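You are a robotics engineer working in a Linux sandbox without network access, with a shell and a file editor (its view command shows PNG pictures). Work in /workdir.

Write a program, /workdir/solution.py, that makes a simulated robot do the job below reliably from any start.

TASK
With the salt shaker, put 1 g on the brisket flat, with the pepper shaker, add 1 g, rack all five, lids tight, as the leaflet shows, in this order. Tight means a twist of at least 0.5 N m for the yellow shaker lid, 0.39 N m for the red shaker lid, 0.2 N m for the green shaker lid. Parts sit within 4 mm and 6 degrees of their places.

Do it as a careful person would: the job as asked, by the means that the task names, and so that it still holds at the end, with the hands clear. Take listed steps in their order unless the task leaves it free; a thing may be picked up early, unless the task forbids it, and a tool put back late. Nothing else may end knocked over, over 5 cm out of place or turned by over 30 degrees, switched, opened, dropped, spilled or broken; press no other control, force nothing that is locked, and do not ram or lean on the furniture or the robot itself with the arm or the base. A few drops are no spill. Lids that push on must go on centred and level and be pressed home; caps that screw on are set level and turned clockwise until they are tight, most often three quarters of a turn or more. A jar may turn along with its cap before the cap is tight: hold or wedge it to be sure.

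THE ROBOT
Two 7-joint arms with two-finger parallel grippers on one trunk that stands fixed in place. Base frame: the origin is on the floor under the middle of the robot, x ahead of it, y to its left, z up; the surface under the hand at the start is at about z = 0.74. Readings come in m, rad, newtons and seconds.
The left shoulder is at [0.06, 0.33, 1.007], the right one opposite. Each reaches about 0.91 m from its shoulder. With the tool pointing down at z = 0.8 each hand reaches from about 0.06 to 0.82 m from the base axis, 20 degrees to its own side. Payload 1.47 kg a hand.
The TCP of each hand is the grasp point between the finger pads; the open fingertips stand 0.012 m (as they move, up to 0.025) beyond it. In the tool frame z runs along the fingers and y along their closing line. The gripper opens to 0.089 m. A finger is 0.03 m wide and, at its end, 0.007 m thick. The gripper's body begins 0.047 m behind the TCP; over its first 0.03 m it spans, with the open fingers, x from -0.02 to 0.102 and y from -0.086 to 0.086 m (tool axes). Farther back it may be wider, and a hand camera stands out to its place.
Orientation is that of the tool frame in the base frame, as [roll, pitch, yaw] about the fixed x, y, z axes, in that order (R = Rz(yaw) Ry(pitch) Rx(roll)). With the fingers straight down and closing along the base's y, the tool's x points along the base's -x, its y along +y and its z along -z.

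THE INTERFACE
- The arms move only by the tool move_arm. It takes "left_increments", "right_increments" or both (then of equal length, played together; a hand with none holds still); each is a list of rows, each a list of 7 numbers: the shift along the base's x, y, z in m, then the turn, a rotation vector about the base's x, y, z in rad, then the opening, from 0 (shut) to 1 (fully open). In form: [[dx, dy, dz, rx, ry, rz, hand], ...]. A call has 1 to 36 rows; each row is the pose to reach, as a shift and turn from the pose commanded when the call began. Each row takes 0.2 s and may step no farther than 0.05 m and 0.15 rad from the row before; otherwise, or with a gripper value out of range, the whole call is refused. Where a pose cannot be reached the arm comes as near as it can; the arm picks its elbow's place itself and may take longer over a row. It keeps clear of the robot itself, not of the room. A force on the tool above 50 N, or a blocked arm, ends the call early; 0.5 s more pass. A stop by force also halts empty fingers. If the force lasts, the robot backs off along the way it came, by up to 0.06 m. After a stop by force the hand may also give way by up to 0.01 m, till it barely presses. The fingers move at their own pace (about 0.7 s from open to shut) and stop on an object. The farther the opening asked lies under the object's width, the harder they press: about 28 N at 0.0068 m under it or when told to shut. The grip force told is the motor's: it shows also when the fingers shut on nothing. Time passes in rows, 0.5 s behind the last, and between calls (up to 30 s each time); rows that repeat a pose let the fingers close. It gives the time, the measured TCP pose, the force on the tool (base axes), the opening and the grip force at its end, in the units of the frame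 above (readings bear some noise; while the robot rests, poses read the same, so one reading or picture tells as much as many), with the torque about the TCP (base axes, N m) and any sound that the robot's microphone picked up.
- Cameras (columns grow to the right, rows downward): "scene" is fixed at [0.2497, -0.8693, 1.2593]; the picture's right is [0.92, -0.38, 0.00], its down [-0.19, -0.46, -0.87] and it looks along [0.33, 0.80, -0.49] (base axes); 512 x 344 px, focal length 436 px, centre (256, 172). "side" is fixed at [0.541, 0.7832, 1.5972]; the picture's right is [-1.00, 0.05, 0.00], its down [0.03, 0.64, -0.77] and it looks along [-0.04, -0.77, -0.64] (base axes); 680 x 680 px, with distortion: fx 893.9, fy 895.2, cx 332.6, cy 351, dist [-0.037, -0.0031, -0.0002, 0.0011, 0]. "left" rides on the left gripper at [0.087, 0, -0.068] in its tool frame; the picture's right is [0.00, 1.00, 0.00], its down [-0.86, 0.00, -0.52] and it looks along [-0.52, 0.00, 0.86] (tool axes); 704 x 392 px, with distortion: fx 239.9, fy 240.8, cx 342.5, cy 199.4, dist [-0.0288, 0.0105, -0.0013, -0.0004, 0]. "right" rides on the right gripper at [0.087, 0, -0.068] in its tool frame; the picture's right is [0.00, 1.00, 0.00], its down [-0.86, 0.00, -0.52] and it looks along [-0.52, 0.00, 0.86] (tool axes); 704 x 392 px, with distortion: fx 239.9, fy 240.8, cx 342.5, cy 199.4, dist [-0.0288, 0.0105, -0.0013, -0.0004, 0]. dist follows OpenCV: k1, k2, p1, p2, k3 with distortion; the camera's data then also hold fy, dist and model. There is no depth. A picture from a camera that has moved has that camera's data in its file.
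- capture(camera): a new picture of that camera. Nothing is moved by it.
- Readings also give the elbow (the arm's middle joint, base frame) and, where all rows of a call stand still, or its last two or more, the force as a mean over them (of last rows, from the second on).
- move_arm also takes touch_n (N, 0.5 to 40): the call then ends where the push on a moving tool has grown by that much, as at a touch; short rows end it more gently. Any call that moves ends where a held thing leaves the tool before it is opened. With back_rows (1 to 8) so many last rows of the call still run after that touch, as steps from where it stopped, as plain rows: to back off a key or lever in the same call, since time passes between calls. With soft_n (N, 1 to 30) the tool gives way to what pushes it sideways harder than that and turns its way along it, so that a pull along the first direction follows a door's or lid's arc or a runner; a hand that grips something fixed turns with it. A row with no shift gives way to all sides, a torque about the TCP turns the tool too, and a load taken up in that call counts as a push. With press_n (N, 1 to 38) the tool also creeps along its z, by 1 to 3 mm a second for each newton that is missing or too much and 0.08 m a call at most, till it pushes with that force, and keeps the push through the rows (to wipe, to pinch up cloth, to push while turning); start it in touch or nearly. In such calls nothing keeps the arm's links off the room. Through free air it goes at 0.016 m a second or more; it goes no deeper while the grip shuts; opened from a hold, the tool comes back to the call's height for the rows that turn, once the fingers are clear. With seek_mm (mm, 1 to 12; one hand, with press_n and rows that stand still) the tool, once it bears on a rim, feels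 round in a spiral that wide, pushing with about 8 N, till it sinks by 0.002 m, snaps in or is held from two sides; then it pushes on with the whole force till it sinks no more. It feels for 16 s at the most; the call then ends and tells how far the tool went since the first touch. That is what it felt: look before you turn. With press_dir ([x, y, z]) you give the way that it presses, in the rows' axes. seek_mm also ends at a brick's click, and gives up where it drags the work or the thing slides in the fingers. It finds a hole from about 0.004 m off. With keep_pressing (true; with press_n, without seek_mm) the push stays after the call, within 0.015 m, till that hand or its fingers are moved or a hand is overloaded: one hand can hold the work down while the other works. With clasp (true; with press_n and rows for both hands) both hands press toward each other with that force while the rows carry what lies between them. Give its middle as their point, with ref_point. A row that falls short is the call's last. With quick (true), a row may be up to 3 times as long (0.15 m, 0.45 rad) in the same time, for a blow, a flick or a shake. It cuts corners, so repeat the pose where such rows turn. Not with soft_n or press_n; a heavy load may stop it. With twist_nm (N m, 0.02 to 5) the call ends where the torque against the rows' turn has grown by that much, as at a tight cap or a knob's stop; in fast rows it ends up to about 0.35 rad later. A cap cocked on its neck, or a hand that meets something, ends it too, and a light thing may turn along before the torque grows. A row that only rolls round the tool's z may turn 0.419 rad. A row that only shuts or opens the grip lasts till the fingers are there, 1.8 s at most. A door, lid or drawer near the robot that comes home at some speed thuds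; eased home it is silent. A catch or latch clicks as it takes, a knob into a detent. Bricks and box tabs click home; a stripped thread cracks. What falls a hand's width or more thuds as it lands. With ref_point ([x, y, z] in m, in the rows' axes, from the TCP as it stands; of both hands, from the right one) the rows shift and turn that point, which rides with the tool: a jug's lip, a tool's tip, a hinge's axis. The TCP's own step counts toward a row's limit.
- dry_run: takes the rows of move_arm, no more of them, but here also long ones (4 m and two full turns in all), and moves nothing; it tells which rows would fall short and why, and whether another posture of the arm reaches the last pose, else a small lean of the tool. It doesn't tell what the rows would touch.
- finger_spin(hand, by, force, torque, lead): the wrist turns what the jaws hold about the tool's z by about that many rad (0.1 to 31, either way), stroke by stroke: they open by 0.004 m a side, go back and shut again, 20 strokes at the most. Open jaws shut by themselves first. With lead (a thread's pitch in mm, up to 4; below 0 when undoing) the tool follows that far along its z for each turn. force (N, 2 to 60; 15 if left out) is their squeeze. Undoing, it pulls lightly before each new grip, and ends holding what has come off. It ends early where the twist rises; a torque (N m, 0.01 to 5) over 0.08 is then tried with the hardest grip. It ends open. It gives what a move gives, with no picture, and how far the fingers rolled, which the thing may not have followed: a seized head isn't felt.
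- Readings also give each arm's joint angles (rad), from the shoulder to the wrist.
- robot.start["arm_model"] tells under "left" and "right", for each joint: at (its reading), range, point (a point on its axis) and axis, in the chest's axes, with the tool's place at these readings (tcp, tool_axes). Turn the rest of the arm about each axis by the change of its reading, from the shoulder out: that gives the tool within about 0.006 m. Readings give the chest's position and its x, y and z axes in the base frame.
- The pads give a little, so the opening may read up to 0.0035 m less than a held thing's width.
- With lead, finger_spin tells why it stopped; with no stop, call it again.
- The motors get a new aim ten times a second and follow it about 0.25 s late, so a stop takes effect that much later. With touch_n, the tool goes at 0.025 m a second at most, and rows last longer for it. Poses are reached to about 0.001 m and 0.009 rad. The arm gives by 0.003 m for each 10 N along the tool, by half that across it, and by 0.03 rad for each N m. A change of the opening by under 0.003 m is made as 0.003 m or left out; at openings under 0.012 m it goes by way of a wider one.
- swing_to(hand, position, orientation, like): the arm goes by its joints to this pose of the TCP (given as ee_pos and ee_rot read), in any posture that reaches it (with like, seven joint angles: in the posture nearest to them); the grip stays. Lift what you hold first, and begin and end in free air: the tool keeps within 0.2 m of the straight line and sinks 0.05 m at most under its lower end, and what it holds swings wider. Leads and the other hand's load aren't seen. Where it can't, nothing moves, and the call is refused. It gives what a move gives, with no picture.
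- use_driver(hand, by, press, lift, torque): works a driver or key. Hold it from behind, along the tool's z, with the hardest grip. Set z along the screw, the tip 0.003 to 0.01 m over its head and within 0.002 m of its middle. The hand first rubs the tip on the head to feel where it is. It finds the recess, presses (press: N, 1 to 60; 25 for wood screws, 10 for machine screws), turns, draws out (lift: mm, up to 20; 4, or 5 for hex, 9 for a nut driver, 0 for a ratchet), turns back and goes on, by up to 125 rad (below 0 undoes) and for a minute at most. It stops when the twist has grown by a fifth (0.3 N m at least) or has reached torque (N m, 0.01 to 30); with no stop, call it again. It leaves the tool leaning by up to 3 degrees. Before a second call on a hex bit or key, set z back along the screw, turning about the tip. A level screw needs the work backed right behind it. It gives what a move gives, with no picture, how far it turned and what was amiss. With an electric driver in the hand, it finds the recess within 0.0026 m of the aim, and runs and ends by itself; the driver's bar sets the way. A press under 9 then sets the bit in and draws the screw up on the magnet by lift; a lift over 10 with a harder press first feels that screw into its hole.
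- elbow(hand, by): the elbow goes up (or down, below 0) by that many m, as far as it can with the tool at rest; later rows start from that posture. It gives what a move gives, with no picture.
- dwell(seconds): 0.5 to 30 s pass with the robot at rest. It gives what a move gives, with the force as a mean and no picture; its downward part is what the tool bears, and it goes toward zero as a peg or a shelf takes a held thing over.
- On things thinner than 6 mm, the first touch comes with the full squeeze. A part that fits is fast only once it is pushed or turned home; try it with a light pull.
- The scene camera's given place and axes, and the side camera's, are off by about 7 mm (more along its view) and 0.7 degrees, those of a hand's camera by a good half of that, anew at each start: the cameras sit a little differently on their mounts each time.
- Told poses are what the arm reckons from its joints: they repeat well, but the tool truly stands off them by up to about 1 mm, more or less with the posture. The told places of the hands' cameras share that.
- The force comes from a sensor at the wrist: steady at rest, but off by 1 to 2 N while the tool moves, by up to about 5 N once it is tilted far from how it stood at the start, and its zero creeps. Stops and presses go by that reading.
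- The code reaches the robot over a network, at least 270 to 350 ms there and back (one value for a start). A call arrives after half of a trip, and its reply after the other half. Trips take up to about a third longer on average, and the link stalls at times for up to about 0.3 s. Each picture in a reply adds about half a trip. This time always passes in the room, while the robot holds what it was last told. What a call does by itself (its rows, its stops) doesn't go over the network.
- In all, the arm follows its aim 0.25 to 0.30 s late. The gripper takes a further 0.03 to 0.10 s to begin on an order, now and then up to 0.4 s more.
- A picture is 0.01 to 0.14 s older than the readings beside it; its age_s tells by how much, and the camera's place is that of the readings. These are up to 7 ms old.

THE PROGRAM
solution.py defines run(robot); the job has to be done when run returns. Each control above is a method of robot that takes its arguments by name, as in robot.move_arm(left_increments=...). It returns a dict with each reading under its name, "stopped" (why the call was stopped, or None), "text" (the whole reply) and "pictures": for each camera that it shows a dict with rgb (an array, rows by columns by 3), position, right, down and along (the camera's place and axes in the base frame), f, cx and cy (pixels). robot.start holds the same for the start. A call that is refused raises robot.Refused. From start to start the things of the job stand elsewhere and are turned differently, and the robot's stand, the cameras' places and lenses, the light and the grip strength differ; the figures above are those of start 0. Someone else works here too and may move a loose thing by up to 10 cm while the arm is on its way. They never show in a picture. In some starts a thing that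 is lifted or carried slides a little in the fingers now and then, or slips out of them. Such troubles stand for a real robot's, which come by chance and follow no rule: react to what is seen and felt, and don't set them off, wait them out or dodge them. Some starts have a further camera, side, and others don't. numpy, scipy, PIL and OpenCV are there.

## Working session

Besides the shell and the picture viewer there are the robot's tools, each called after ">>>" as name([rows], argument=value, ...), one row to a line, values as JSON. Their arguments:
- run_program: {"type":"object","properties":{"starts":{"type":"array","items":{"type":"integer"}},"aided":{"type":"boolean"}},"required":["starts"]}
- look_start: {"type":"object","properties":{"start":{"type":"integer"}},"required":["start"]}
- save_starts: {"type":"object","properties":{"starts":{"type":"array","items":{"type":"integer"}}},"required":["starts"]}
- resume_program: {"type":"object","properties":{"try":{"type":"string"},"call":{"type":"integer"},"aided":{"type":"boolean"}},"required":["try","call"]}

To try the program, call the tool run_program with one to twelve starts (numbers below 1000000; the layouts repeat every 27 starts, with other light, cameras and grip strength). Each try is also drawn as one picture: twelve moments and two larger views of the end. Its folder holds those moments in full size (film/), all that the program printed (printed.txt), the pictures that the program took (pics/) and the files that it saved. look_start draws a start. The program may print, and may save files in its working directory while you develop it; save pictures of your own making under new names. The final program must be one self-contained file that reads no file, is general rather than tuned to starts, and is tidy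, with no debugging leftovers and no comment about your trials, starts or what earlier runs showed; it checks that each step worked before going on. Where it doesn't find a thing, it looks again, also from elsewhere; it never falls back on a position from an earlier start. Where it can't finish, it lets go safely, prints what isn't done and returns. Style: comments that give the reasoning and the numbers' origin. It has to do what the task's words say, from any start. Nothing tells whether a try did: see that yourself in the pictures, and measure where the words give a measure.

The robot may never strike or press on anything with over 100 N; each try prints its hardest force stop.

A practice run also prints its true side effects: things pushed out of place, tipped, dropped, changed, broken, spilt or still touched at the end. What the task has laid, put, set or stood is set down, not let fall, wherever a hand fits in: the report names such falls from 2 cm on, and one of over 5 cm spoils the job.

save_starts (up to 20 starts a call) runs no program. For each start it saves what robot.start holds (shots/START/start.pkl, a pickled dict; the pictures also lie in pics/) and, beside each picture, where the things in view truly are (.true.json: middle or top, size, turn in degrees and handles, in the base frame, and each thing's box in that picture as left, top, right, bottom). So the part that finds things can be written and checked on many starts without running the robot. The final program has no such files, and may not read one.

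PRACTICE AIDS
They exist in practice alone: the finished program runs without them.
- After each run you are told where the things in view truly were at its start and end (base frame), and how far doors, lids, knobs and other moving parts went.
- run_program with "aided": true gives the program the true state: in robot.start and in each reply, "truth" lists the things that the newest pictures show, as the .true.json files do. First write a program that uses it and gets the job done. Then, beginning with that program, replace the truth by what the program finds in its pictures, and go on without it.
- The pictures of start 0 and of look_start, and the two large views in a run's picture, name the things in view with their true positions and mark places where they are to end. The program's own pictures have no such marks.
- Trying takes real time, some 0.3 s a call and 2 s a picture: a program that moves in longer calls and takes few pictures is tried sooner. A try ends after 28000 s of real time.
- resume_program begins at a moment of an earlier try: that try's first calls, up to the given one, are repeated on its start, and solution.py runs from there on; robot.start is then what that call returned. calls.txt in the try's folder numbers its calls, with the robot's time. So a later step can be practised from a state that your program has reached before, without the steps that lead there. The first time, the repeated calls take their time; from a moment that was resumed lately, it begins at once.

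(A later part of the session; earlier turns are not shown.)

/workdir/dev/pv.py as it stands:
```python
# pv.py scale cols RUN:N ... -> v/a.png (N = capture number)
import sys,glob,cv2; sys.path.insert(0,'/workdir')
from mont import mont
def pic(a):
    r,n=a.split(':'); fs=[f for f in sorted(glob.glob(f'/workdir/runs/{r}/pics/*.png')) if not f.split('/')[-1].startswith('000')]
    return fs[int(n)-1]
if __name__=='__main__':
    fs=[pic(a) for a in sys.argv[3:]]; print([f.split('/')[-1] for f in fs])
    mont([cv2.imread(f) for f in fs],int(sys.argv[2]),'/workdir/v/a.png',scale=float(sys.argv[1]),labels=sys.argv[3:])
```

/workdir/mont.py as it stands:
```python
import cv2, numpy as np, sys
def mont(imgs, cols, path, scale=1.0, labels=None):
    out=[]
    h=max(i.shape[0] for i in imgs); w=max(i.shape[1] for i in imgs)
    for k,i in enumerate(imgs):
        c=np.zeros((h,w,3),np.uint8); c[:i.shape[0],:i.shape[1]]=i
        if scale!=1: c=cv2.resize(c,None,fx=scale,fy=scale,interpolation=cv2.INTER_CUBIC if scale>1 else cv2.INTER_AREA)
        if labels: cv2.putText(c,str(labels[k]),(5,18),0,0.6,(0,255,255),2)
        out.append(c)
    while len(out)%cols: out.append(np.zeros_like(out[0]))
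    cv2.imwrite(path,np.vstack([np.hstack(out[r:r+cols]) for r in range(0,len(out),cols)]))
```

>>> run_program(starts=[270,273,277,279,282,285,287,289,293,294,295,296], aided=true)

```text
start 270: the program ran to its end; ended at 1071 s after 514 calls; force stops 0; side effects: none; picture: runs/031_start270/film.png
truly, at the start (base frame, m): salt shaker middle [0.45, -0.261, 0.787], turned 135.0 degrees; brisket flat middle [0.555, -0.491, 0.761]; pepper shaker middle [0.537, -0.258, 0.787], turned 74.0 degrees; spice caddy middle [0.681, -0.221, 0.757], turned -99.0 degrees; garlic shaker middle [0.472, -0.127, 0.79], turned -164.0 degrees; paprika shaker middle [0.669, -0.034, 0.79], turned 176.0 degrees; thyme shaker middle [0.631, 0.137, 0.79], turned 157.0 degrees; white shaker lid middle [0.462, -0.021, 0.748], turned -75.0 degrees; black shaker lid middle [0.554, 0.075, 0.748], turned -86.0 degrees; yellow shaker lid middle [0.772, 0.111, 0.748], turned -88.0 degrees; red shaker lid middle [0.698, 0.058, 0.748], turned -106.0 degrees; green shaker lid middle [0.743, -0.02, 0.748], turned -89.0 degrees; small sheet pan middle [0.563, -0.491, 0.749], turned -99.0 degrees; leaflet middle [0.896, -0.25, 0.873], turned -90.0 degrees; zucchini slice middle [0.599, 0.63, 0.76], turned 7.0 degrees; skewer pan middle [0.613, 0.48, 0.752], turned -90.0 degrees
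truly, at the end (base frame, m): salt shaker middle [0.65, -0.177, 0.799], turned 146.0 degrees; brisket flat middle [0.555, -0.491, 0.761]; pepper shaker middle [0.639, -0.255, 0.799], turned 76.0 degrees; spice caddy middle [0.68, -0.221, 0.757], turned -99.0 degrees; garlic shaker middle [0.726, -0.153, 0.802], turned 23.0 degrees; paprika shaker middle [0.715, -0.228, 0.802], turned -26.0 degrees; thyme shaker middle [0.703, -0.299, 0.802], turned -62.0 degrees; white shaker lid middle [0.65, -0.177, 0.842], turned -68.0 degrees; black shaker lid middle [0.639, -0.255, 0.842], turned -136.0 degrees; yellow shaker lid middle [0.726, -0.153, 0.847], turned -1.0 degrees; red shaker lid middle [0.715, -0.228, 0.847], turned -31.0 degrees; green shaker lid middle [0.703, -0.299, 0.847], turned 8.0 degrees; small sheet pan middle [0.563, -0.491, 0.749], turned -99.0 degrees; charcoal basket middle [0.432, -0.755, 0.77], turned 0.0 degrees; zucchini slice middle [0.599, 0.63, 0.76], turned 7.0 degrees; skewer pan middle [0.613, 0.48, 0.752], turned -90.0 degrees
Seasoned, racked and capped.

start 273: the program ran to its end; ended at 1273 s after 620 calls; force stops 0; side effects: none; picture: runs/031_start273/film.png
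truly, at the start (base frame, m): salt shaker middle [0.449, 0.012, 0.787], turned 1.0 degrees; brisket flat middle [0.62, -0.307, 0.761]; pepper shaker middle [0.428, -0.185, 0.787], turned -95.0 degrees; spice caddy middle [0.655, -0.045, 0.757], turned -74.0 degrees; garlic shaker middle [0.607, 0.332, 0.79], turned 116.0 degrees; paprika shaker middle [0.38, 0.081, 0.79], turned -81.0 degrees; thyme shaker middle [0.815, 0.251, 0.79], turned 119.0 degrees; white shaker lid middle [0.476, 0.207, 0.748], turned -67.0 degrees; black shaker lid middle [0.561, 0.135, 0.748], turned -96.0 degrees; yellow shaker lid middle [0.732, 0.211, 0.748], turned -104.0 degrees; red shaker lid middle [0.637, 0.167, 0.748], turned -99.0 degrees; green shaker lid middle [0.762, 0.134, 0.748], turned -93.0 degrees; small sheet pan middle [0.628, -0.306, 0.749], turned -91.0 degrees; skewer crown middle [0.615, 0.43, 0.757], turned -90.0 degrees; steel skewer middle [0.715, 0.356, 0.818], turned -90.0 degrees
truly, at the end (base frame, m): salt shaker middle [0.608, -0.018, 0.799], turned 52.0 degrees; brisket flat middle [0.62, -0.307, 0.761]; pepper shaker middle [0.63, -0.093, 0.799], turned -83.0 degrees; spice caddy middle [0.654, -0.046, 0.757], turned -74.0 degrees; garlic shaker middle [0.669, 0.036, 0.802], turned -71.0 degrees; paprika shaker middle [0.688, -0.035, 0.802], turned 84.0 degrees; thyme shaker middle [0.709, -0.106, 0.802], turned -104.0 degrees; white shaker lid middle [0.608, -0.018, 0.842], turned -69.0 degrees; black shaker lid middle [0.63, -0.093, 0.842], turned -81.0 degrees; yellow shaker lid middle [0.669, 0.036, 0.847], turned -49.0 degrees; red shaker lid middle [0.688, -0.035, 0.847], turned -69.0 degrees; green shaker lid middle [0.709, -0.106, 0.847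], turned -21.0 degrees; charcoal basket middle [0.432, -0.605, 0.77], turned 0.0 degrees; charcoal briquette middle [0.398, -0.737, 0.754], turned -87.0 degrees; smoker lid middle [0.61, -0.662, 0.792], turned -90.0 degrees; charcoal briquette middle [0.398, -0.811, 0.754], turned -94.0 degrees
Trouble: the garlic shaker slipped out of the fingers
Seasoned, racked and capped.

start 277: the program ran to its end; ended at 1172 s after 561 calls; force stops 0; side effects: none; picture: runs/031_start277/film.png
truly, at the start (base frame, m): salt shaker middle [0.455, -0.312, 0.787], turned 156.0 degrees; brisket flat middle [0.631, -0.501, 0.761]; pepper shaker middle [0.375, -0.176, 0.787], turned -2.0 degrees; spice caddy middle [0.677, -0.228, 0.757], turned -91.0 degrees; garlic shaker middle [0.747, 0.137, 0.79], turned -106.0 degrees; paprika shaker middle [0.47, -0.085, 0.79], turned 107.0 degrees; thyme shaker middle [0.548, -0.098, 0.79], turned -53.0 degrees; white shaker lid middle [0.486, 0.007, 0.748], turned -79.0 degrees; black shaker lid middle [0.567, 0.012, 0.748], turned -105.0 degrees; yellow shaker lid middle [0.773, 0.061, 0.748], turned -75.0 degrees; red shaker lid middle [0.701, 0.028, 0.748], turned -97.0 degrees; green shaker lid middle [0.77, -0.022, 0.748], turned -90.0 degrees; small sheet pan middle [0.639, -0.5, 0.749], turned -88.0 degrees; skewer crown middle [0.616, 0.28, 0.757], turned -90.0 degrees; steel skewer middle [0.715, 0.206, 0.818], turned -90.0 degrees; steel skewer middle [0.715, 0.268, 0.818], turned -90.0 degrees
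truly, at the end (base frame, m): salt shaker middle [0.64, -0.187, 0.799], turned 179.0 degrees; brisket flat middle [0.631, -0.501, 0.761]; pepper shaker middle [0.638, -0.267, 0.799], turned -23.0 degrees; spice caddy middle [0.675, -0.228, 0.757], turned -91.0 degrees; garlic shaker middle [0.712, -0.154, 0.802], turned 60.0 degrees; paprika shaker middle [0.711, -0.228, 0.802], turned -82.0 degrees; thyme shaker middle [0.709, -0.302, 0.802], turned 87.0 degrees; white shaker lid middle [0.64, -0.187, 0.842], turned -89.0 degrees; black shaker lid middle [0.638, -0.267, 0.842], turned -133.0 degrees; yellow shaker lid middle [0.712, -0.154, 0.847], turned -18.0 degrees; red shaker lid middle [0.711, -0.228, 0.847], turned -2.0 degrees; green shaker lid middle [0.709, -0.302, 0.847], turned 13.0 degrees; charcoal basket middle [0.432, -0.755, 0.77], turned 0.0 degrees; skewer pan middle [0.613, 0.48, 0.752], turned -90.0 degrees; small sheet pan middle [0.639, -0.5, 0.749], turned -88.0 degrees; white prep board middle [0.635, 0.705, 0.744], turned -90.0 degrees
Seasoned, racked and capped.

start 279: the program ran to its end; ended at 1281 s after 586 calls; force stops 0; side effects: none; picture: runs/031_start279/film.png
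truly, at the start (base frame, m): salt shaker middle [0.502, -0.04, 0.787], turned 37.0 degrees; brisket flat middle [0.615, -0.344, 0.761]; pepper shaker middle [0.465, -0.162, 0.787], turned 49.0 degrees; spice caddy middle [0.693, -0.052, 0.757], turned -94.0 degrees; garlic shaker middle [0.454, 0.052, 0.79], turned -116.0 degrees; paprika shaker middle [0.672, 0.171, 0.79], turned -125.0 degrees; thyme shaker middle [0.787, 0.297, 0.79], turned -18.0 degrees; white shaker lid middle [0.575, 0.113, 0.748], turned -100.0 degrees; black shaker lid middle [0.517, 0.198, 0.748], turned -77.0 degrees; yellow shaker lid middle [0.745, 0.21, 0.748], turned -90.0 degrees; red shaker lid middle [0.662, 0.239, 0.748], turned -79.0 degrees; green shaker lid middle [0.836, 0.144, 0.748], turned -84.0 degrees; small sheet pan middle [0.623, -0.343, 0.749], turned -93.0 degrees; skewer crown middle [0.615, 0.43, 0.757], turned -90.0 degrees; steel skewer middle [0.715, 0.356, 0.818], turned -90.0 degrees
truly, at the end (base frame, m): salt shaker middle [0.658, -0.009, 0.799], turned 52.0 degrees; brisket flat middle [0.615, -0.344, 0.761]; pepper shaker middle [0.653, -0.089, 0.799], turned 28.0 degrees; spice caddy middle [0.691, -0.052, 0.757], turned -94.0 degrees; garlic shaker middle [0.733, 0.02, 0.802], turned 42.0 degrees; paprika shaker middle [0.726, -0.054, 0.802], turned 13.0 degrees; thyme shaker middle [0.722, -0.128, 0.802], turned 54.0 degrees; white shaker lid middle [0.658, -0.009, 0.842], turned -107.0 degrees; black shaker lid middle [0.653, -0.089, 0.842], turned -66.0 degrees; yellow shaker lid middle [0.733, 0.02, 0.847], turned -39.0 degrees; red shaker lid middle [0.726, -0.054, 0.847], turned -17.0 degrees; green shaker lid middle [0.722, -0.128,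 0.847], turned -11.0 degrees; charcoal basket middle [0.432, -0.605, 0.77], turned 0.0 degrees; charcoal briquette middle [0.398, -0.737, 0.754], turned -87.0 degrees; charcoal briquette middle [0.471, -0.737, 0.754], turned -92.0 degrees; smoker lid middle [0.61, -0.662, 0.792], turned -90.0 degrees
Trouble: the pepper shaker slipped out of the fingers
Seasoned, racked and capped.

start 282: the program ran to its end; ended at 1247 s after 576 calls; force stops 0; side effects: none; picture: runs/031_start282/film.png
truly, at the start (base frame, m): salt shaker middle [0.499, -0.201, 0.787], turned -72.0 degrees; brisket flat middle [0.627, -0.362, 0.761]; pepper shaker middle [0.413, 0.007, 0.787], turned -80.0 degrees; spice caddy middle [0.682, -0.057, 0.757], turned -95.0 degrees; garlic shaker middle [0.376, -0.217, 0.79], turned 135.0 degrees; paprika shaker middle [0.815, 0.271, 0.79], turned 70.0 degrees; thyme shaker middle [0.591, 0.329, 0.79], turned -7.0 degrees; white shaker lid middle [0.548, 0.086, 0.748], turned -101.0 degrees; black shaker lid middle [0.562, 0.186, 0.748], turned -92.0 degrees; yellow shaker lid middle [0.65, 0.132, 0.748], turned -86.0 degrees; red shaker lid middle [0.716, 0.216, 0.748], turned -97.0 degrees; green shaker lid middle [0.827, 0.161, 0.748], turned -97.0 degrees; small sheet pan middle [0.634, -0.36, 0.749], turned -89.0 degrees; skewer crown middle [0.615, 0.43, 0.757], turned -90.0 degrees; steel skewer middle [0.715, 0.356, 0.818], turned -90.0 degrees
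truly, at the end (base frame, m): salt shaker middle [0.649, -0.013, 0.799], turned -52.0 degrees; brisket flat middle [0.627, -0.362, 0.761]; pepper shaker middle [0.643, -0.093, 0.799], turned -116.0 degrees; spice caddy middle [0.681, -0.057, 0.757], turned -95.0 degrees; garlic shaker middle [0.725, 0.013, 0.802], turned -78.0 degrees; paprika shaker middle [0.718, -0.06, 0.802], turned 156.0 degrees; thyme shaker middle [0.709, -0.133, 0.802], turned 136.0 degrees; white shaker lid middle [0.649, -0.013, 0.842], turned -98.0 degrees; black shaker lid middle [0.643, -0.093, 0.842], turned -98.0 degrees; yellow shaker lid middle [0.725, 0.013, 0.847], turned -18.0 degrees; red shaker lid middle [0.718, -0.06, 0.847], turned -42.0 degrees; green shaker lid middle [0.709, -0.133, 0.847], turned -25.0 degrees; charcoal basket middle [0.432, -0.605, 0.77], turned 0.0 degrees; charcoal briquette middle [0.398, -0.737, 0.754], turned -87.0 degrees; charcoal briquette middle [0.471, -0.737, 0.754], turned -92.0 degrees; smoker lid middle [0.61, -0.662, 0.792], turned -90.0 degrees
Trouble: it found no way there; nothing moved
Seasoned, racked and capped.

start 285: the program ran to its end; ended at 1103 s after 536 calls; force stops 0; side effects: none; picture: runs/031_start285/film.png
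truly, at the start (base frame, m): salt shaker middle [0.547, -0.069, 0.787], turned -73.0 degrees; brisket flat middle [0.539, -0.317, 0.761]; pepper shaker middle [0.516, -0.153, 0.787], turned -90.0 degrees; spice caddy middle [0.67, -0.052, 0.757], turned -90.0 degrees; garlic shaker middle [0.435, 0.031, 0.79], turned 33.0 degrees; paprika shaker middle [0.638, 0.121, 0.79], turned -69.0 degrees; thyme shaker middle [0.847, 0.238, 0.79], turned -87.0 degrees; white shaker lid middle [0.53, 0.125, 0.748], turned -90.0 degrees; black shaker lid middle [0.574, 0.197, 0.748], turned -90.0 degrees; yellow shaker lid middle [0.742, 0.216, 0.748], turned -98.0 degrees; red shaker lid middle [0.652, 0.229, 0.748], turned -113.0 degrees; green shaker lid middle [0.759, 0.141, 0.748], turned -105.0 degrees; small sheet pan middle [0.546, -0.315, 0.749], turned -89.0 degrees; skewer crown middle [0.615, 0.43, 0.757], turned -90.0 degrees; steel skewer middle [0.715, 0.356, 0.818], turned -90.0 degrees
truly, at the end (base frame, m): salt shaker middle [0.634, -0.012, 0.799], turned -57.0 degrees; brisket flat middle [0.539, -0.317, 0.761]; pepper shaker middle [0.633, -0.092, 0.799], turned -97.0 degrees; spice caddy middle [0.669, -0.052, 0.757], turned -90.0 degrees; garlic shaker middle [0.705, 0.023, 0.802], turned -180.0 degrees; paprika shaker middle [0.706, -0.053, 0.802], turned 100.0 degrees; thyme shaker middle [0.705, -0.126, 0.802], turned 58.0 degrees; white shaker lid middle [0.634, -0.012, 0.842], turned -98.0 degrees; black shaker lid middle [0.633, -0.092, 0.842], turned -141.0 degrees; yellow shaker lid middle [0.705, 0.023, 0.847], turned -92.0 degrees; red shaker lid middle [0.706, -0.053, 0.847], turned -91.0 degrees; green shaker lid middle [0.705, -0.126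, 0.847], turned -24.0 degrees; charcoal basket middle [0.432, -0.605, 0.77], turned 0.0 degrees; charcoal briquette middle [0.398, -0.737, 0.754], turned -87.0 degrees; charcoal briquette middle [0.471, -0.737, 0.754], turned -92.0 degrees; smoker lid middle [0.61, -0.662, 0.792], turned -90.0 degrees
Seasoned, racked and capped.

start 287: the program ran to its end; ended at 739 s after 417 calls; force stops 0; side effects: none; picture: runs/031_start287/film.png
truly, at the start (base frame, m): salt shaker middle [0.546, -0.113, 0.787], turned -54.0 degrees; brisket flat middle [0.624, -0.424, 0.761]; pepper shaker middle [0.356, -0.155, 0.787], turned 124.0 degrees; spice caddy middle [0.69, -0.164, 0.757], turned -85.0 degrees; garlic shaker middle [0.442, -0.018, 0.79], turned -162.0 degrees; paprika shaker middle [0.678, 0.017, 0.79], turned 11.0 degrees; thyme shaker middle [0.652, 0.199, 0.79], turned 91.0 degrees; white shaker lid middle [0.522, -0.013, 0.748], turned -73.0 degrees; black shaker lid middle [0.582, 0.113, 0.748], turned -105.0 degrees; yellow shaker lid middle [0.77, 0.111, 0.748], turned -95.0 degrees; red shaker lid middle [0.674, 0.126, 0.748], turned -96.0 degrees; green shaker lid middle [0.77, 0.028, 0.748], turned -90.0 degrees; small sheet pan middle [0.631, -0.422, 0.749], turned -90.0 degrees; skewer crown middle [0.615, 0.33, 0.757], turned -90.0 degrees; steel skewer middle [0.715, 0.256, 0.818], turned -90.0 degrees; steel skewer middle [0.715, 0.318, 0.818], turned -90.0 degrees
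truly, at the end (base frame, m): salt shaker middle [0.566, -0.189, 0.765], turned 29.0 degrees; brisket flat middle [0.624, -0.424, 0.761]; pepper shaker middle [0.356, -0.155, 0.787], turned 124.0 degrees; spice caddy middle [0.69, -0.164, 0.757], turned -85.0 degrees; garlic shaker middle [0.442, -0.018, 0.79], turned -162.0 degrees; paprika shaker middle [0.678, 0.017, 0.79], turned 11.0 degrees; thyme shaker middle [0.652, 0.199, 0.79], turned 91.0 degrees; white shaker lid middle [0.522, -0.013, 0.748], turned -73.0 degrees; black shaker lid middle [0.582, 0.113, 0.748], turned -105.0 degrees; yellow shaker lid middle [0.77, 0.111, 0.748], turned -95.0 degrees; red shaker lid middle [0.674, 0.126, 0.748], turned -96.0 degrees; green shaker lid middle [0.77, 0.028, 0.748], turned -90.0 degrees; zucchini slice middle [0.598, 0.68, 0.76], turned 7.0 degrees; skewer pan middle [0.613, 0.53, 0.752], turned -90.0 degrees; leaflet middle [0.896, -0.2, 0.873], turned -90.0 degrees; small sheet pan middle [0.631, -0.422, 0.749], turned -90.0 degrees
Trouble: the salt shaker slipped out of the fingers
Trouble: no hand gets at the fallen salt shaker
Trouble: no hand gets at the fallen salt shaker
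Trouble: no hand gets at the fallen salt shaker
Trouble: no hand gets at the fallen salt shaker
ABORTED

start 289: the program ran to its end; ended at 1238 s after 582 calls; force stops 0; side effects: none; picture: runs/031_start289/film.png
truly, at the start (base frame, m): salt shaker middle [0.404, -0.257, 0.787], turned 177.0 degrees; brisket flat middle [0.625, -0.422, 0.761]; pepper shaker middle [0.605, 0.032, 0.787], turned -122.0 degrees; spice caddy middle [0.677, -0.163, 0.757], turned -93.0 degrees; garlic shaker middle [0.461, -0.126, 0.79], turned 27.0 degrees; paprika shaker middle [0.434, 0.034, 0.79], turned 0.0 degrees; thyme shaker middle [0.774, 0.099, 0.79], turned 154.0 degrees; white shaker lid middle [0.519, -0.011, 0.748], turned -100.0 degrees; black shaker lid middle [0.564, 0.108, 0.748], turned -88.0 degrees; yellow shaker lid middle [0.735, 0.189, 0.748], turned -81.0 degrees; red shaker lid middle [0.65, 0.156, 0.748], turned -90.0 degrees; green shaker lid middle [0.716, 0.005, 0.748], turned -96.0 degrees; skewer crown middle [0.615, 0.33, 0.757], turned -90.0 degrees; steel skewer middle [0.715, 0.256, 0.818], turned -90.0 degrees; steel skewer middle [0.715, 0.318, 0.818], turned -90.0 degrees; steel skewer middle [0.715, 0.38, 0.818], turned -90.0 degrees
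truly, at the end (base frame, m): salt shaker middle [0.641, -0.121, 0.799], turned -160.0 degrees; brisket flat middle [0.625, -0.422, 0.761]; pepper shaker middle [0.638, -0.201, 0.799], turned -142.0 degrees; spice caddy middle [0.675, -0.163, 0.757], turned -93.0 degrees; garlic shaker middle [0.716, -0.091, 0.802], turned -174.0 degrees; paprika shaker middle [0.71, -0.165, 0.802], turned 158.0 degrees; thyme shaker middle [0.707, -0.239, 0.802], turned -24.0 degrees; white shaker lid middle [0.641, -0.121, 0.842], turned -85.0 degrees; black shaker lid middle [0.638, -0.201, 0.842], turned -132.0 degrees; yellow shaker lid middle [0.716, -0.091, 0.847], turned -139.0 degrees; red shaker lid middle [0.71, -0.165, 0.847], turned 9.0 degrees; green shaker lid middle [0.707, -0.239, 0.847], turned -55.0 degrees; charcoal basket middle [0.432, -0.705, 0.77], turned 0.0 degrees; skewer pan middle [0.613, 0.53, 0.752], turned -90.0 degrees; charcoal briquette middle [0.398, -0.837, 0.754], turned -87.0 degrees; smoker lid middle [0.61, -0.762, 0.792], turned -90.0 degrees
Trouble: the thyme shaker slipped out of the fingers
Seasoned, racked and capped.

start 293: the program ran to its end; ended at 1591 s after 850 calls; force stops 0; side effects: none; picture: runs/031_start293/film.png
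truly, at the start (base frame, m): salt shaker middle [0.363, -0.149, 0.787], turned 118.0 degrees; brisket flat middle [0.543, -0.412, 0.761]; pepper shaker middle [0.47, -0.21, 0.787], turned 71.0 degrees; spice caddy middle [0.691, -0.169, 0.757], turned -95.0 degrees; garlic shaker middle [0.533, -0.063, 0.79], turned -78.0 degrees; paprika shaker middle [0.694, 0.132, 0.79], turned 94.0 degrees; thyme shaker middle [0.611, 0.02, 0.79], turned -5.0 degrees; white shaker lid middle [0.439, -0.028, 0.748], turned -74.0 degrees; black shaker lid middle [0.507, 0.16, 0.748], turned -78.0 degrees; yellow shaker lid middle [0.762, 0.116, 0.748], turned -96.0 degrees; red shaker lid middle [0.701, 0.032, 0.748], turned -91.0 degrees; green shaker lid middle [0.77, 0.028, 0.748], turned -90.0 degrees; small sheet pan middle [0.551, -0.411, 0.749], turned -89.0 degrees; skewer crown middle [0.615, 0.33, 0.757], turned -90.0 degrees; steel skewer middle [0.715, 0.256, 0.818], turned -90.0 degrees; steel skewer middle [0.715, 0.318, 0.818], turned -90.0 degrees
truly, at the end (base frame, m): salt shaker middle [0.363, -0.149, 0.787], turned 107.0 degrees; brisket flat middle [0.543, -0.412, 0.761]; pepper shaker middle [0.522, -0.223, 0.787], turned 68.0 degrees; spice caddy middle [0.691, -0.169, 0.757], turned -95.0 degrees; garlic shaker middle [0.533, -0.063, 0.79], turned -78.0 degrees; paprika shaker middle [0.697, 0.133, 0.79], turned 85.0 degrees; thyme shaker middle [0.721, -0.245, 0.802], turned -30.0 degrees; white shaker lid middle [0.439, -0.028, 0.748], turned -74.0 degrees; black shaker lid middle [0.507, 0.16, 0.748], turned -78.0 degrees; yellow shaker lid middle [0.762, 0.116, 0.748], turned -96.0 degrees; red shaker lid middle [0.701, 0.032, 0.748], turned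 -91.0 degrees; green shaker lid middle [0.77, 0.028, 0.748], turned -90.0 degrees; zucchini slice middle [0.598, 0.68, 0.76], turned 7.0 degrees; skewer pan middle [0.613, 0.53, 0.752], turned -90.0 degrees; small sheet pan middle [0.551, -0.411, 0.749], turned -89.0 degrees; leaflet middle [0.896, -0.2, 0.873], turned -90.0 degrees
Trouble: the paprika shaker slipped out of the fingers
Trouble: the fingers did not get round the fallen salt shaker
Trouble: the fingers did not get round the fallen salt shaker
Trouble: no hand gets at the fallen paprika shaker
Trouble: the fingers did not get round the fallen salt shaker
Trouble: no hand gets at the fallen paprika shaker
Trouble: no hand gets at the fallen paprika shaker
Trouble: no hand gets at the fallen paprika shaker
Stopped, no hand gets at the fallen paprika shaker.  Not done: rack the paprika, rack the garlic, screw on the green lid, screw on the red lid, screw on the yellow lid, rack the pepper, rack the salt, press on the black lid, press on the white lid, the last check.
ABORTED

start 294: the program ran to its end; ended at 1286 s after 630 calls; force stops 0; side effects: none; picture: runs/031_start294/film.png
truly, at the start (base frame, m): salt shaker middle [0.524, -0.262, 0.787], turned 35.0 degrees; brisket flat middle [0.557, -0.488, 0.761]; pepper shaker middle [0.42, -0.209, 0.787], turned -177.0 degrees; spice caddy middle [0.691, -0.225, 0.757], turned -86.0 degrees; garlic shaker middle [0.604, 0.161, 0.79], turned -13.0 degrees; paprika shaker middle [0.616, -0.057, 0.79], turned -103.0 degrees; thyme shaker middle [0.702, 0.151, 0.79], turned -177.0 degrees; white shaker lid middle [0.516, -0.055, 0.748], turned -81.0 degrees; black shaker lid middle [0.595, 0.06, 0.748], turned -95.0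 degrees; yellow shaker lid middle [0.784, 0.124, 0.748], turned -72.0 degrees; red shaker lid middle [0.682, 0.012, 0.748], turned -103.0 degrees; green shaker lid middle [0.805, 0.001, 0.748], turned -83.0 degrees; small sheet pan middle [0.564, -0.485, 0.749], turned -81.0 degrees; zucchini slice middle [0.598, 0.63, 0.76], turned 7.0 degrees; skewer pan middle [0.613, 0.48, 0.752], turned -90.0 degrees; white prep board middle [0.635, 0.705, 0.744], turned -90.0 degrees
truly, at the end (base frame, m): salt shaker middle [0.652, -0.188, 0.799], turned 23.0 degrees; brisket flat middle [0.557, -0.488, 0.761]; pepper shaker middle [0.657, -0.267, 0.799], turned 171.0 degrees; spice caddy middle [0.689, -0.226, 0.757], turned -87.0 degrees; garlic shaker middle [0.722, -0.149, 0.802], turned 126.0 degrees; paprika shaker middle [0.725, -0.224, 0.802], turned 73.0 degrees; thyme shaker middle [0.729, -0.297, 0.802], turned -59.0 degrees; white shaker lid middle [0.652, -0.188, 0.842], turned -97.0 degrees; black shaker lid middle [0.657, -0.267, 0.842], turned -125.0 degrees; yellow shaker lid middle [0.722, -0.149, 0.847], turned -100.0 degrees; red shaker lid middle [0.725, -0.224, 0.847], turned -10.0 degrees; green shaker lid middle [0.729, -0.297, 0.847], turned -57.0 degrees; charcoal basket middle [0.432, -0.755, 0.77], turned 0.0 degrees; small sheet pan middle [0.564, -0.485, 0.749], turned -81.0 degrees; zucchini slice middle [0.598, 0.63, 0.76], turned 7.0 degrees; skewer pan middle [0.613, 0.48, 0.752], turned -90.0 degrees
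Trouble: it found no way there; nothing moved
Seasoned, racked and capped.

start 295: the program ran to its end; ended at 1315 s after 622 calls; force stops 0; side effects: none; picture: runs/031_start295/film.png
truly, at the start (base frame, m): salt shaker middle [0.526, -0.186, 0.787], turned 138.0 degrees; brisket flat middle [0.56, -0.486, 0.761]; pepper shaker middle [0.55, -0.309, 0.787], turned 161.0 degrees; spice caddy middle [0.697, -0.233, 0.757], turned -91.0 degrees; garlic shaker middle [0.387, -0.106, 0.79], turned -179.0 degrees; paprika shaker middle [0.496, 0.052, 0.79], turned -51.0 degrees; thyme shaker middle [0.706, 0.121, 0.79], turned 5.0 degrees; white shaker lid middle [0.53, -0.075, 0.748], turned -91.0 degrees; black shaker lid middle [0.59, 0.059, 0.748], turned -83.0 degrees; yellow shaker lid middle [0.683, -0.062, 0.748], turned -98.0 degrees; red shaker lid middle [0.672, 0.027, 0.748], turned -86.0 degrees; green shaker lid middle [0.765, -0.034, 0.748], turned -86.0 degrees; small sheet pan middle [0.568, -0.485, 0.749], turned -95.0 degrees; steel skewer middle [0.715, 0.206, 0.818], turned -90.0 degrees; skewer crown middle [0.615, 0.28, 0.757], turned -90.0 degrees; steel skewer middle [0.715, 0.268, 0.818], turned -90.0 degrees
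truly, at the end (base frame, m): salt shaker middle [0.66, -0.193, 0.799], turned 44.0 degrees; brisket flat middle [0.56, -0.486, 0.761]; pepper shaker middle [0.657, -0.273, 0.799], turned 169.0 degrees; spice caddy middle [0.694, -0.234, 0.757], turned -92.0 degrees; garlic shaker middle [0.732, -0.161, 0.802], turned -36.0 degrees; paprika shaker middle [0.73, -0.235, 0.802], turned 115.0 degrees; thyme shaker middle [0.727, -0.309, 0.802], turned 131.0 degrees; white shaker lid middle [0.66, -0.193, 0.842], turned -122.0 degrees; black shaker lid middle [0.657, -0.273, 0.842], turned -114.0 degrees; yellow shaker lid middle [0.732, -0.161, 0.847], turned -40.0 degrees; red shaker lid middle [0.73, -0.235, 0.847], turned 6.0 degrees; green shaker lid middle [0.727, -0.309, 0.847], turned -3.0 degrees; charcoal basket middle [0.432, -0.755, 0.77], turned 0.0 degrees; small sheet pan middle [0.568, -0.485, 0.749], turned -95.0 degrees; zucchini slice middle [0.598, 0.63, 0.76], turned 7.0 degrees; skewer pan middle [0.613, 0.48, 0.752], turned -90.0 degrees
Trouble: the salt shaker slipped out of the fingers
Trouble: the salt shaker slipped out of the fingers
Seasoned, racked and capped.

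start 296: the program ran to its end; ended at 1128 s after 541 calls; force stops 0; side effects: none; picture: runs/031_start296/film.png
truly, at the start (base frame, m): salt shaker middle [0.42, -0.173, 0.787], turned 56.0 degrees; brisket flat middle [0.594, -0.337, 0.761]; pepper shaker middle [0.509, -0.057, 0.787], turned -162.0 degrees; spice caddy middle [0.673, -0.067, 0.757], turned -72.0 degrees; garlic shaker middle [0.49, 0.056, 0.79], turned -2.0 degrees; paprika shaker middle [0.667, 0.293, 0.79], turned 119.0 degrees; thyme shaker middle [0.663, 0.144, 0.79], turned -31.0 degrees; white shaker lid middle [0.51, 0.122, 0.748], turned -91.0 degrees; black shaker lid middle [0.55, 0.262, 0.748], turned -76.0 degrees; yellow shaker lid middle [0.842, 0.174, 0.748], turned -100.0 degrees; red shaker lid middle [0.661, 0.221, 0.748], turned -73.0 degrees; green shaker lid middle [0.759, 0.146, 0.748], turned -96.0 degrees; small sheet pan middle [0.601, -0.335, 0.749], turned -87.0 degrees; skewer pan middle [0.613, 0.63, 0.752], turned -90.0 degrees; zucchini slice middle [0.598, 0.78, 0.76], turned 7.0 degrees
truly, at the end (base frame, m): salt shaker middle [0.626, -0.041, 0.799], turned 78.0 degrees; brisket flat middle [0.594, -0.337, 0.761]; pepper shaker middle [0.651, -0.117, 0.799], turned -176.0 degrees; spice caddy middle [0.672, -0.068, 0.757], turned -72.0 degrees; garlic shaker middle [0.684, 0.015, 0.802], turned 149.0 degrees; paprika shaker middle [0.706, -0.056, 0.802], turned -164.0 degrees; thyme shaker middle [0.729, -0.127, 0.802], turned 112.0 degrees; white shaker lid middle [0.626, -0.041, 0.842], turned -56.0 degrees; black shaker lid middle [0.651, -0.117, 0.842], turned -61.0 degrees; yellow shaker lid middle [0.684, 0.015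, 0.847], turned -57.0 degrees; red shaker lid middle [0.706, -0.056, 0.847], turned -13.0 degrees; green shaker lid middle [0.729, -0.127, 0.847], turned -14.0 degrees; charcoal basket middle [0.432, -0.605, 0.77], turned 0.0 degrees; charcoal briquette middle [0.398, -0.737, 0.754], turned -87.0 degrees; charcoal briquette middle [0.471, -0.737, 0.754], turned -92.0 degrees; smoker lid middle [0.61, -0.662, 0.792], turned -90.0 degrees
Seasoned, racked and capped.
```

```bash
cd /workdir; for d in runs/031_*; do echo "$d: $(grep -h '< look_at_meat' $d/log.txt | awk '{printf "%s ",$3}') | $(grep -h 'see_load' $d/log.txt | awk '{printf "%s",substr($2,1,1)}') | holds $(grep -c '> tip_tin' $d/log.txt) | $(grep -h 'meat_sighting' $d/log.txt | grep -v None | awk '{printf "%s",$2}' | cut -c1-100) | $(grep -h '< tighten' $d/log.txt | awk '{printf "%s ",$3}')"; done; grep -h -B6 -A3 'REFUSED' runs/031_start282/log.txt runs/031_start294/log.txt | cut -c1-220
```

```text
runs/031_start270: _ _ _  | TTTTTTTTTTTTTTT | holds 2 | [0.0,-1.0,0.0][-1.0,6.0,0.0][0.0,-1.0,0.0][-0.0,5.0,0.0][0.0,-1.0,0.0] | 0.296 0.541 0.606 
runs/031_start273: _ _ _  | TTTTTTTTTTTFFTTFT | holds 3 | [-1.0,1.0,0.0][-1.0,9.0,0.0][-1.0,1.0,0.0][-2.0,8.0,0.0][-1.0,8.0,0.0][-1.0,1.0,0.0][-5.0,1.0,0.0][- | 0.297 0.611 0.610 
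runs/031_start277: _ _ _  | TTTTTTTTTFFTTTTTT | holds 3 | [1.0,-3.0,0.0][0.0,3.0,0.0][1.0,-2.0,0.0][-0.0,4.0,0.0][0.0,3.0,0.0][1.0,-2.0,0.0] | 0.261 0.501 0.659 
runs/031_start279: _ _ _  | TTTTTTTTTTTTTTT | holds 3 | [-1.0,0.0,0.0][0.0,7.0,0.0][-1.0,0.0,0.0][-4.0,-1.0,0.0][-2.0,-2.0,0.0][0.0,-0.0,0.0][-3.0,6.0,0.0][ | 0.253 0.542 0.674 
runs/031_start282: _ _ _  | TTTTTTTTTTTTTTT | holds 3 | [-14.0,-4.0,0.0][0.0,0.0,0.0][-11.0,0.0,0.0][-10.0,2.0,0.0][-10.0,2.0,0.0][-10.0,-4.0,0.0] | 0.253 0.479 0.632 
runs/031_start285: _ _ _  | TTTTTTTTTTTTTTT | holds 2 | [1.0,1.0,0.0][1.0,10.0,0.0][1.0,1.0,0.0][1.0,11.0,0.0][1.0,1.0,0.0] | 0.254 0.495 0.600 
runs/031_start287: _  |  | holds 1 | [-1.0,-2.0,0.0][-5.0,-1.0,0.0][-2.0,-2.0,0.0][0.0,0.0,0.0][-5.0,-1.0,0.0][-2.0,-2.0,0.0][-0.0,-0.0,0 | 
runs/031_start289: _ _ _  | TTTTTTTTTTTTTTT | holds 2 | [-0.0,-1.0,0.0][0.0,6.0,0.0][-0.0,-1.0,0.0][0.0,6.0,0.0][-0.0,-1.0,0.0][-4.0,-0.0,0.0][-2.0,-1.0,0.0 | 0.301 0.484 0.641 
runs/031_start293: _ _ _  | TTTTTTTTTTTTTTT | holds 2 | [-0.0,1.0,0.0][0.0,7.0,0.0][-0.0,0.0,0.0][-0.0,7.0,0.0][0.0,0.0,0.0][-1.0,1.0,0.0][0.0,-0.0,0.0][2.0 | 
runs/031_start294: _ _ _  | TTTTTTTTFTTTTFTTTTT | holds 5 | [-0.0,-1.0,0.0][-2.0,7.0,0.0][0.0,-1.0,0.0][-1.0,1.0,0.0][-0.0,-0.0,0.0][-1.0,6.0,0.0][-1.0,6.0,0.0] | 0.269 0.509 0.657 
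runs/031_start295: _ _ _  | TTTTTTTTTTTTTTT | holds 2 | [-0.0,-1.0,0.0][-1.0,4.0,0.0][-0.0,-1.0,0.0][-1.0,4.0,0.0][-0.0,-1.0,0.0][-2.0,1.0,0.0][-0.0,-0.0,0. | 0.312 0.541 0.601 
runs/031_start296: _ _ _  | TTTTTTTTTTFFTTTTT | holds 3 | [-2.0,1.0,0.0][-2.0,7.0,0.0][-2.0,1.0,0.0][-2.0,7.0,0.0][-1.0,7.0,0.0][-1.0,1.0,0.0] | 0.262 0.474 0.657 
< look_at_meat _ cpu 0.2
> tip_tin salt shaker _ t82
< side_hold Hold(right lean 65 az -89 ret 0.0 cost 0.84) cpu 0.6
> take salt shaker _ t82
> reach_for salt shaker _ t82
< side_hold Hold(right lean 65 az -89 ret 0.0 cost 0.84) cpu 0.6
  42 swing_to right REFUSED it found no way there; nothing moved
PRINT Trouble: it found no way there; nothing moved
> clear_hands t82
> survey t82
--
> season black t210
> tip_tin pepper shaker _ t210
< side_hold Hold(right lean 65 az -42 ret 0.0 cost 0.53) cpu 0.4
> take pepper shaker _ t210
> reach_for pepper shaker _ t210
< side_hold Hold(right lean 65 az -42 ret 0.0 cost 0.53) cpu 0.3
  95 swing_to right REFUSED it found no way there; nothing moved
PRINT Trouble: it found no way there; nothing moved
> clear_hands t210
> survey t210
```

```bash
cd /workdir && grep -E 'take_in|PRINT|^> (stand_up|shift|survey|rack)|lying_hold' runs/031_start293/log.txt | cut -c1-640 | sed 's/caddy.*//' | head -24
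```

```text
> survey _ t0
  take_in missing [] cpu 11.8 {'thyme shaker': '[610.0,20.0,840.0]', 'paprika shaker': '[694.0,132.0,840.0]', 'garlic shaker': '[533.0,-63.0,840.0]', 'pepper shaker': '[469.0,-211.0,835.0]', 'salt shaker': '[362.0,-150.0,835.0]', 'green lid': '[769.0,28.0,757.0]', 'red lid': '[701.0,32.0,757.0]', 'yellow lid': '[761.0,116.0,757.0]', 'black lid': '[506.0,160.0,757.0]', 'white lid': '[439.0,-29.0,757.0]'} lying {} None 
> shift pepper shaker _ t211
> rack green t401
> rack red t436
PRINT Trouble: the paprika shaker slipped out of the fingers
> survey t452
  take_in missing ['pepper shaker'] cpu 7.4 {'thyme shaker': '[721.0,-246.0,852.0]', 'paprika shaker': '[696.0,132.0,840.0]', 'garlic shaker': '[533.0,-63.0,840.0]', 'pepper shaker': '[521.0,-224.0,835.0]', 'salt shaker': '[361.0,-149.0,835.0]', 'green lid': '[769.0,28.0,757.0]', 'red lid': '[701.0,32.0,757.0]', 'yellow lid': '[761.0,116.0,757.0]', 'black lid': '[506.0,160.0,757.0]', 'white lid': '[439.0,-29.0,757.0]'} lying {} None 
  take_in missing [] cpu 17.5 {'thyme shaker': '[721.0,-246.0,852.0]', 'paprika shaker': '[696.0,132.0,840.0]', 'garlic shaker': '[533.0,-63.0,840.0]', 'pepper shaker': '[522.0,-224.0,835.0]', 'salt shaker': '[390.0,-110.0,766.0]', 'green lid': '[769.0,28.0,757.0]', 'red lid': '[701.0,32.0,757.0]', 'yellow lid': '[761.0,116.0,757.0]', 'black lid': '[506.0,160.0,757.0]', 'white lid': '[439.0,-29.0,757.0]'} lying {'salt shaker': 60} None 
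> stand_up salt shaker t595
< lying_hold Hold(left lean -15 az 60 ret 0.0 cost 0.00) cpu 0.2
< lying_hold Hold(left lean -15 az 60 ret 0.0 cost 0.00) cpu 0.2
PRINT Trouble: the fingers did not get round the fallen salt shaker
> survey t632
  take_in missing ['pepper shaker'] cpu 7.4 {'thyme shaker': '[721.0,-246.0,852.0]', 'paprika shaker': '[696.0,132.0,840.0]', 'garlic shaker': '[533.0,-63.0,840.0]', 'pepper shaker': '[522.0,-224.0,835.0]', 'salt shaker': '[361.0,-150.0,835.0]', 'green lid': '[769.0,28.0,757.0]', 'red lid': '[701.0,32.0,757.0]', 'yellow lid': '[761.0,116.0,757.0]', 'black lid': '[506.0,160.0,757.0]', 'white lid': '[439.0,-29.0,757.0]'} lying {} None 
  take_in missing [] cpu 17.3 {'thyme shaker': '[721.0,-246.0,852.0]', 'paprika shaker': '[696.0,132.0,840.0]', 'garlic shaker': '[533.0,-63.0,840.0]', 'pepper shaker': '[522.0,-224.0,835.0]', 'salt shaker': '[390.0,-107.0,766.0]', 'green lid': '[769.0,28.0,757.0]', 'red lid': '[701.0,32.0,757.0]', 'yellow lid': '[761.0,116.0,757.0]', 'black lid': '[506.0,160.0,757.0]', 'white lid': '[439.0,-29.0,757.0]'} lying {'salt shaker': 60} None 
> stand_up salt shaker t765
< lying_hold Hold(left lean -15 az 60 ret 0.0 cost 0.00) cpu 0.2
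< lying_hold Hold(left lean -15 az 60 ret 0.0 cost 0.00) cpu 0.2
PRINT Trouble: the fingers did not get round the fallen salt shaker
> survey t803
  take_in missing ['paprika shaker', 'pepper shaker'] cpu 7.2 {'thyme shaker': '[721.0,-246.0,852.0]', 'paprika shaker': '[696.0,132.0,840.0]', 'garlic shaker': '[533.0,-63.0,840.0]', 'pepper shaker': '[522.0,-224.0,835.0]', 'salt shaker': '[362.0,-150.0,835.0]', 'green lid': '[769.0,28.0,757.0]', 'red lid': '[701.0,32.0,757.0]', 'yellow lid': '[762.0,116.0,757.0]', 'black lid': '[506.0,160.0,757.0]', 'white lid': '[439.0,-29.0,757.0]'} lying {} None 
  take_in missing [] cpu 22.3 {'thyme shaker': '[721.0,-246.0,852.0]', 'paprika shaker': '[710.0,189.0,763.0]', 'garlic shaker': '[533.0,-63.0,840.0]', 'pepper shaker': '[522.0,-225.0,835.0]', 'salt shaker': '[384.0,-107.0,766.0]', 'green lid': '[769.0,28.0,757.0]', 'red lid': '[701.0,32.0,757.0]', 'yellow lid': '[762.0,116.0,757.0]', 'black lid': '[506.0,160.0,757.0]', 'white lid': '[439.0,-29.0,757.0]'} lying {'paprika shaker': 75, 'salt shaker': 68} None 
> stand_up paprika shaker t941
```

```bash
cd /workdir && awk '/> survey t452/{f=1} f&&/capture/{printf "%s %s; ",$3,$4} /> stand_up/{if(f)exit}' runs/031_start293/log.txt; ls dev; cat dev/t_sh.py | head -40
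```

```text
left #48; left #49; left #50; left #51; left #52; right #53; right #54; right #55; right #56; right #57; right #58; right #59; left #60; left #61; left #62; left #63; left #64; right #65; right #66; right #67; right #68; right #69; right #70; right #71; allmock.sh
base.py
e1.py
e2.py
e3.py
e4.py
e5.py
e6.py
e7.py
ed.py
g1.py
k1.py
lg.sh
lib5.py
m_dose.py
m_dose2.py
m_dose3.py
m_dose4.py
m_dose5.py
m_drop.py
m_keys.py
m_lay.py
mock.py
mounts.pkl
pv.py
stat.py
t_9.py
t_bl.py
t_br.py
t_cal.py
t_chk.py
t_cnt.py
t_cnt2.py
t_d.py
t_fs.py
t_h.py
t_ik.py
t_land.py
t_ld.py
t_ld2.py
t_ld3.py
t_ly.py
t_ly2.py
t_m1.py
t_meat.py
t_meat2.py
t_meat3.py
t_meat4.py
t_ms.py
t_ov.py
t_p.py
t_rt.py
t_sc.py
t_sh.py
t_sh2.py
t_sh3.py
t_sp.py
t_st.py
t_tip.py
t_vis.py
t_w.py
tb.py
tl.py
vis0.py
wrap.py
__name__='x'
exec(open('/workdir/dev/mock.py').read()); exec(open('/workdir/dev/tb.py').read())
def real_job(run):
    s=int(run.split('start')[1]); f=f'v/scene_{run}.pkl'
    m=Mock(s%27); job=m.job=Job(m); sc=job.scene
    if not os.path.exists(f):
        S,T=states(run); views=[]; g={h:None for h in HANDS}
        last=max(n for n in range(1,14) if n in S and S[n]['caddy'] is None)
        for n in range(1,last+1):
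            d=S[n]; v=View(picture(pic(f'{run}:{n}')),d['hand'],(np.array(d['pose'][0]),np.array(d['pose'][1])),d['width'],np.zeros(6),g[d['hand']]); g[d['hand']]=v.gains; views.append(v)
        assert not sc.take_in(views)
        pickle.dump(({k:t.top for k,t in sc.things.items()},sc.caddy,sc.meat,sc.room),open(f,'wb'))
    tops,sc.caddy,sc.meat,sc.room=pickle.load(open(f,'rb'))
    for k,t in sc.things.items(): t.top=tops[k]
    return job
if 't_sh' in sys.argv[0]:
  wp=Chain.wrist_points
  for s in sys.argv[1:]:
    job=real_job(f'026_start{s}'); sc=job.scene
    for c in TINS[::-1]:
        t=sc.things['shaker',c]; Chain.wrist_points=wp; a=job.planner.side_hold(t,t.top)
        Chain.wrist_points=lambda s,j: np.array([[0.3,0,1.2]]); b=job.planner.side_hold(t,t.top); Chain.wrist_points=wp
        f=lambda h: h and (round(h.lean/DEG),round(h.azimuth/DEG),round(float(h.cost),1))
        print(s,c,t.top[:2].round(2),'with',f(a),'without',f(b),end=' ')
        if b and not a:
            P=wp(b.arm.chain,b.arm.chain.solve([b.pose(t.top)])[0][0]); g=[sc.clearance(p[None],(t,)) for p in P]; print('wrist gap',round(float(min(g)),3),P[np.argmin(g)].round(3),end='')
        print()
```

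```bash
cd /workdir && python3 dev/pv.py 0.75 2 031_start293:53 031_start293:56 031_start293:57 031_start293:58 031_start293:50 031_start293:48; cat dev/tb.py
```

```text
['261_right.png', '270_right.png', '274_right.png', '277_right.png', '246_left.png', '240_left.png']
exec(open('/workdir/dev/tl.py').read())
@lru_cache(maxsize=None)
def states(run):
    S={};T={}
    for l in open(f'runs/{run}/state.txt'):
        d=json.loads(l)
        if 'n' in d: S[d['n']]=d
        else: T[d['truth']]={(k,c):(np.array(p),t) for k,c,p,t in d['T']}
    return S,T
def restore(run,d):
    sc=Scene()
    for k,c,top,placed,held,*ly in d['things']:
        t=sc.things[k,c]; t.top=None if top is None else np.array(top); t.placed=placed; t.held=held; t.lying=ly[0] if ly else None
    sc.mounts={h:np.array(v) for h,v in d['mounts'].items()}; sc.caddy=np.array(d['caddy']); sc.meat=np.array(d['meat'])
    v=View(picture(pic(f"{run}:{d['n']}")),d['hand'],(np.array(d['pose'][0]),np.array(d['pose'][1])),d['width'],sc.mounts[d['hand']],np.array(d['gains']))
    return sc,v
class A: pass
def cases(pattern):
    for d in sorted(glob.glob(f'runs/{pattern}')):
        run=d.split('/')[1]; S,T=states(run)
        for n,s in S.items():
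            if s['load'] and n in T and tuple(s['load']) in T[n]:
                yield run,n,s,T[n][tuple(s['load'])]
def arm_of(sc,s):
    a=A(); a.load=sc.things[tuple(s['load'])]; a.pose=(np.array(s['pose'][0]),np.array(s['pose'][1])); a.lean=s['lean']; a.grasp=np.array(s['grasp']); return a
def data(pattern='023_*'):
    raw=None
    for run,n,s,(tt,tilt) in cases(pattern):
        S,T=states(run)
        if not (S.get(n-1) and S[n-1]['load']==s['load']): raw=np.array(s['grasp'])
        sc,v=restore(run,s); a=arm_of(sc,s)
        yield (run,n,sc,v,a,raw.copy(),tt,tilt,T[n],S.get(n+1))
def survey_views(run,first,count,sc):
    out=[]
    for n in range(first,first+count):
        f=pic(f'{run}:{n}'); h='left' if 'left' in f else 'right'
        out.append(load(f,FULL_OPEN,sc.mounts[h],None))
    return out
def raw_views(run):
    S={};T={}
    for l in open(f'runs/{run}/state.txt'):
        d=json.loads(l)
        if 'n' in d: S[d['n']]=d
        elif 'raw' in d: T[d['raw']]=d['T']
    ns=sorted(T); sc=restore(run,S[ns[0]])[0]
    return sc,[restore(run,S[n])[1] for n in ns],{t['name']:t for n in ns for t in T[n]}
def crop(v,p,half=0.085,size=200):
    c=v.pixels(p); h=half*v.focal[0]/max((p-v.place)@v.axes[:,2],0.05); z=size/2/h
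    return cv2.warpAffine(np.uint8(np.clip(v.rgb,0,255))[...,::-1],np.float32([[z,0,size/2-z*c[0]],[0,z,size/2-z*c[1]]]),(size,size),flags=cv2.INTER_CUBIC)
```

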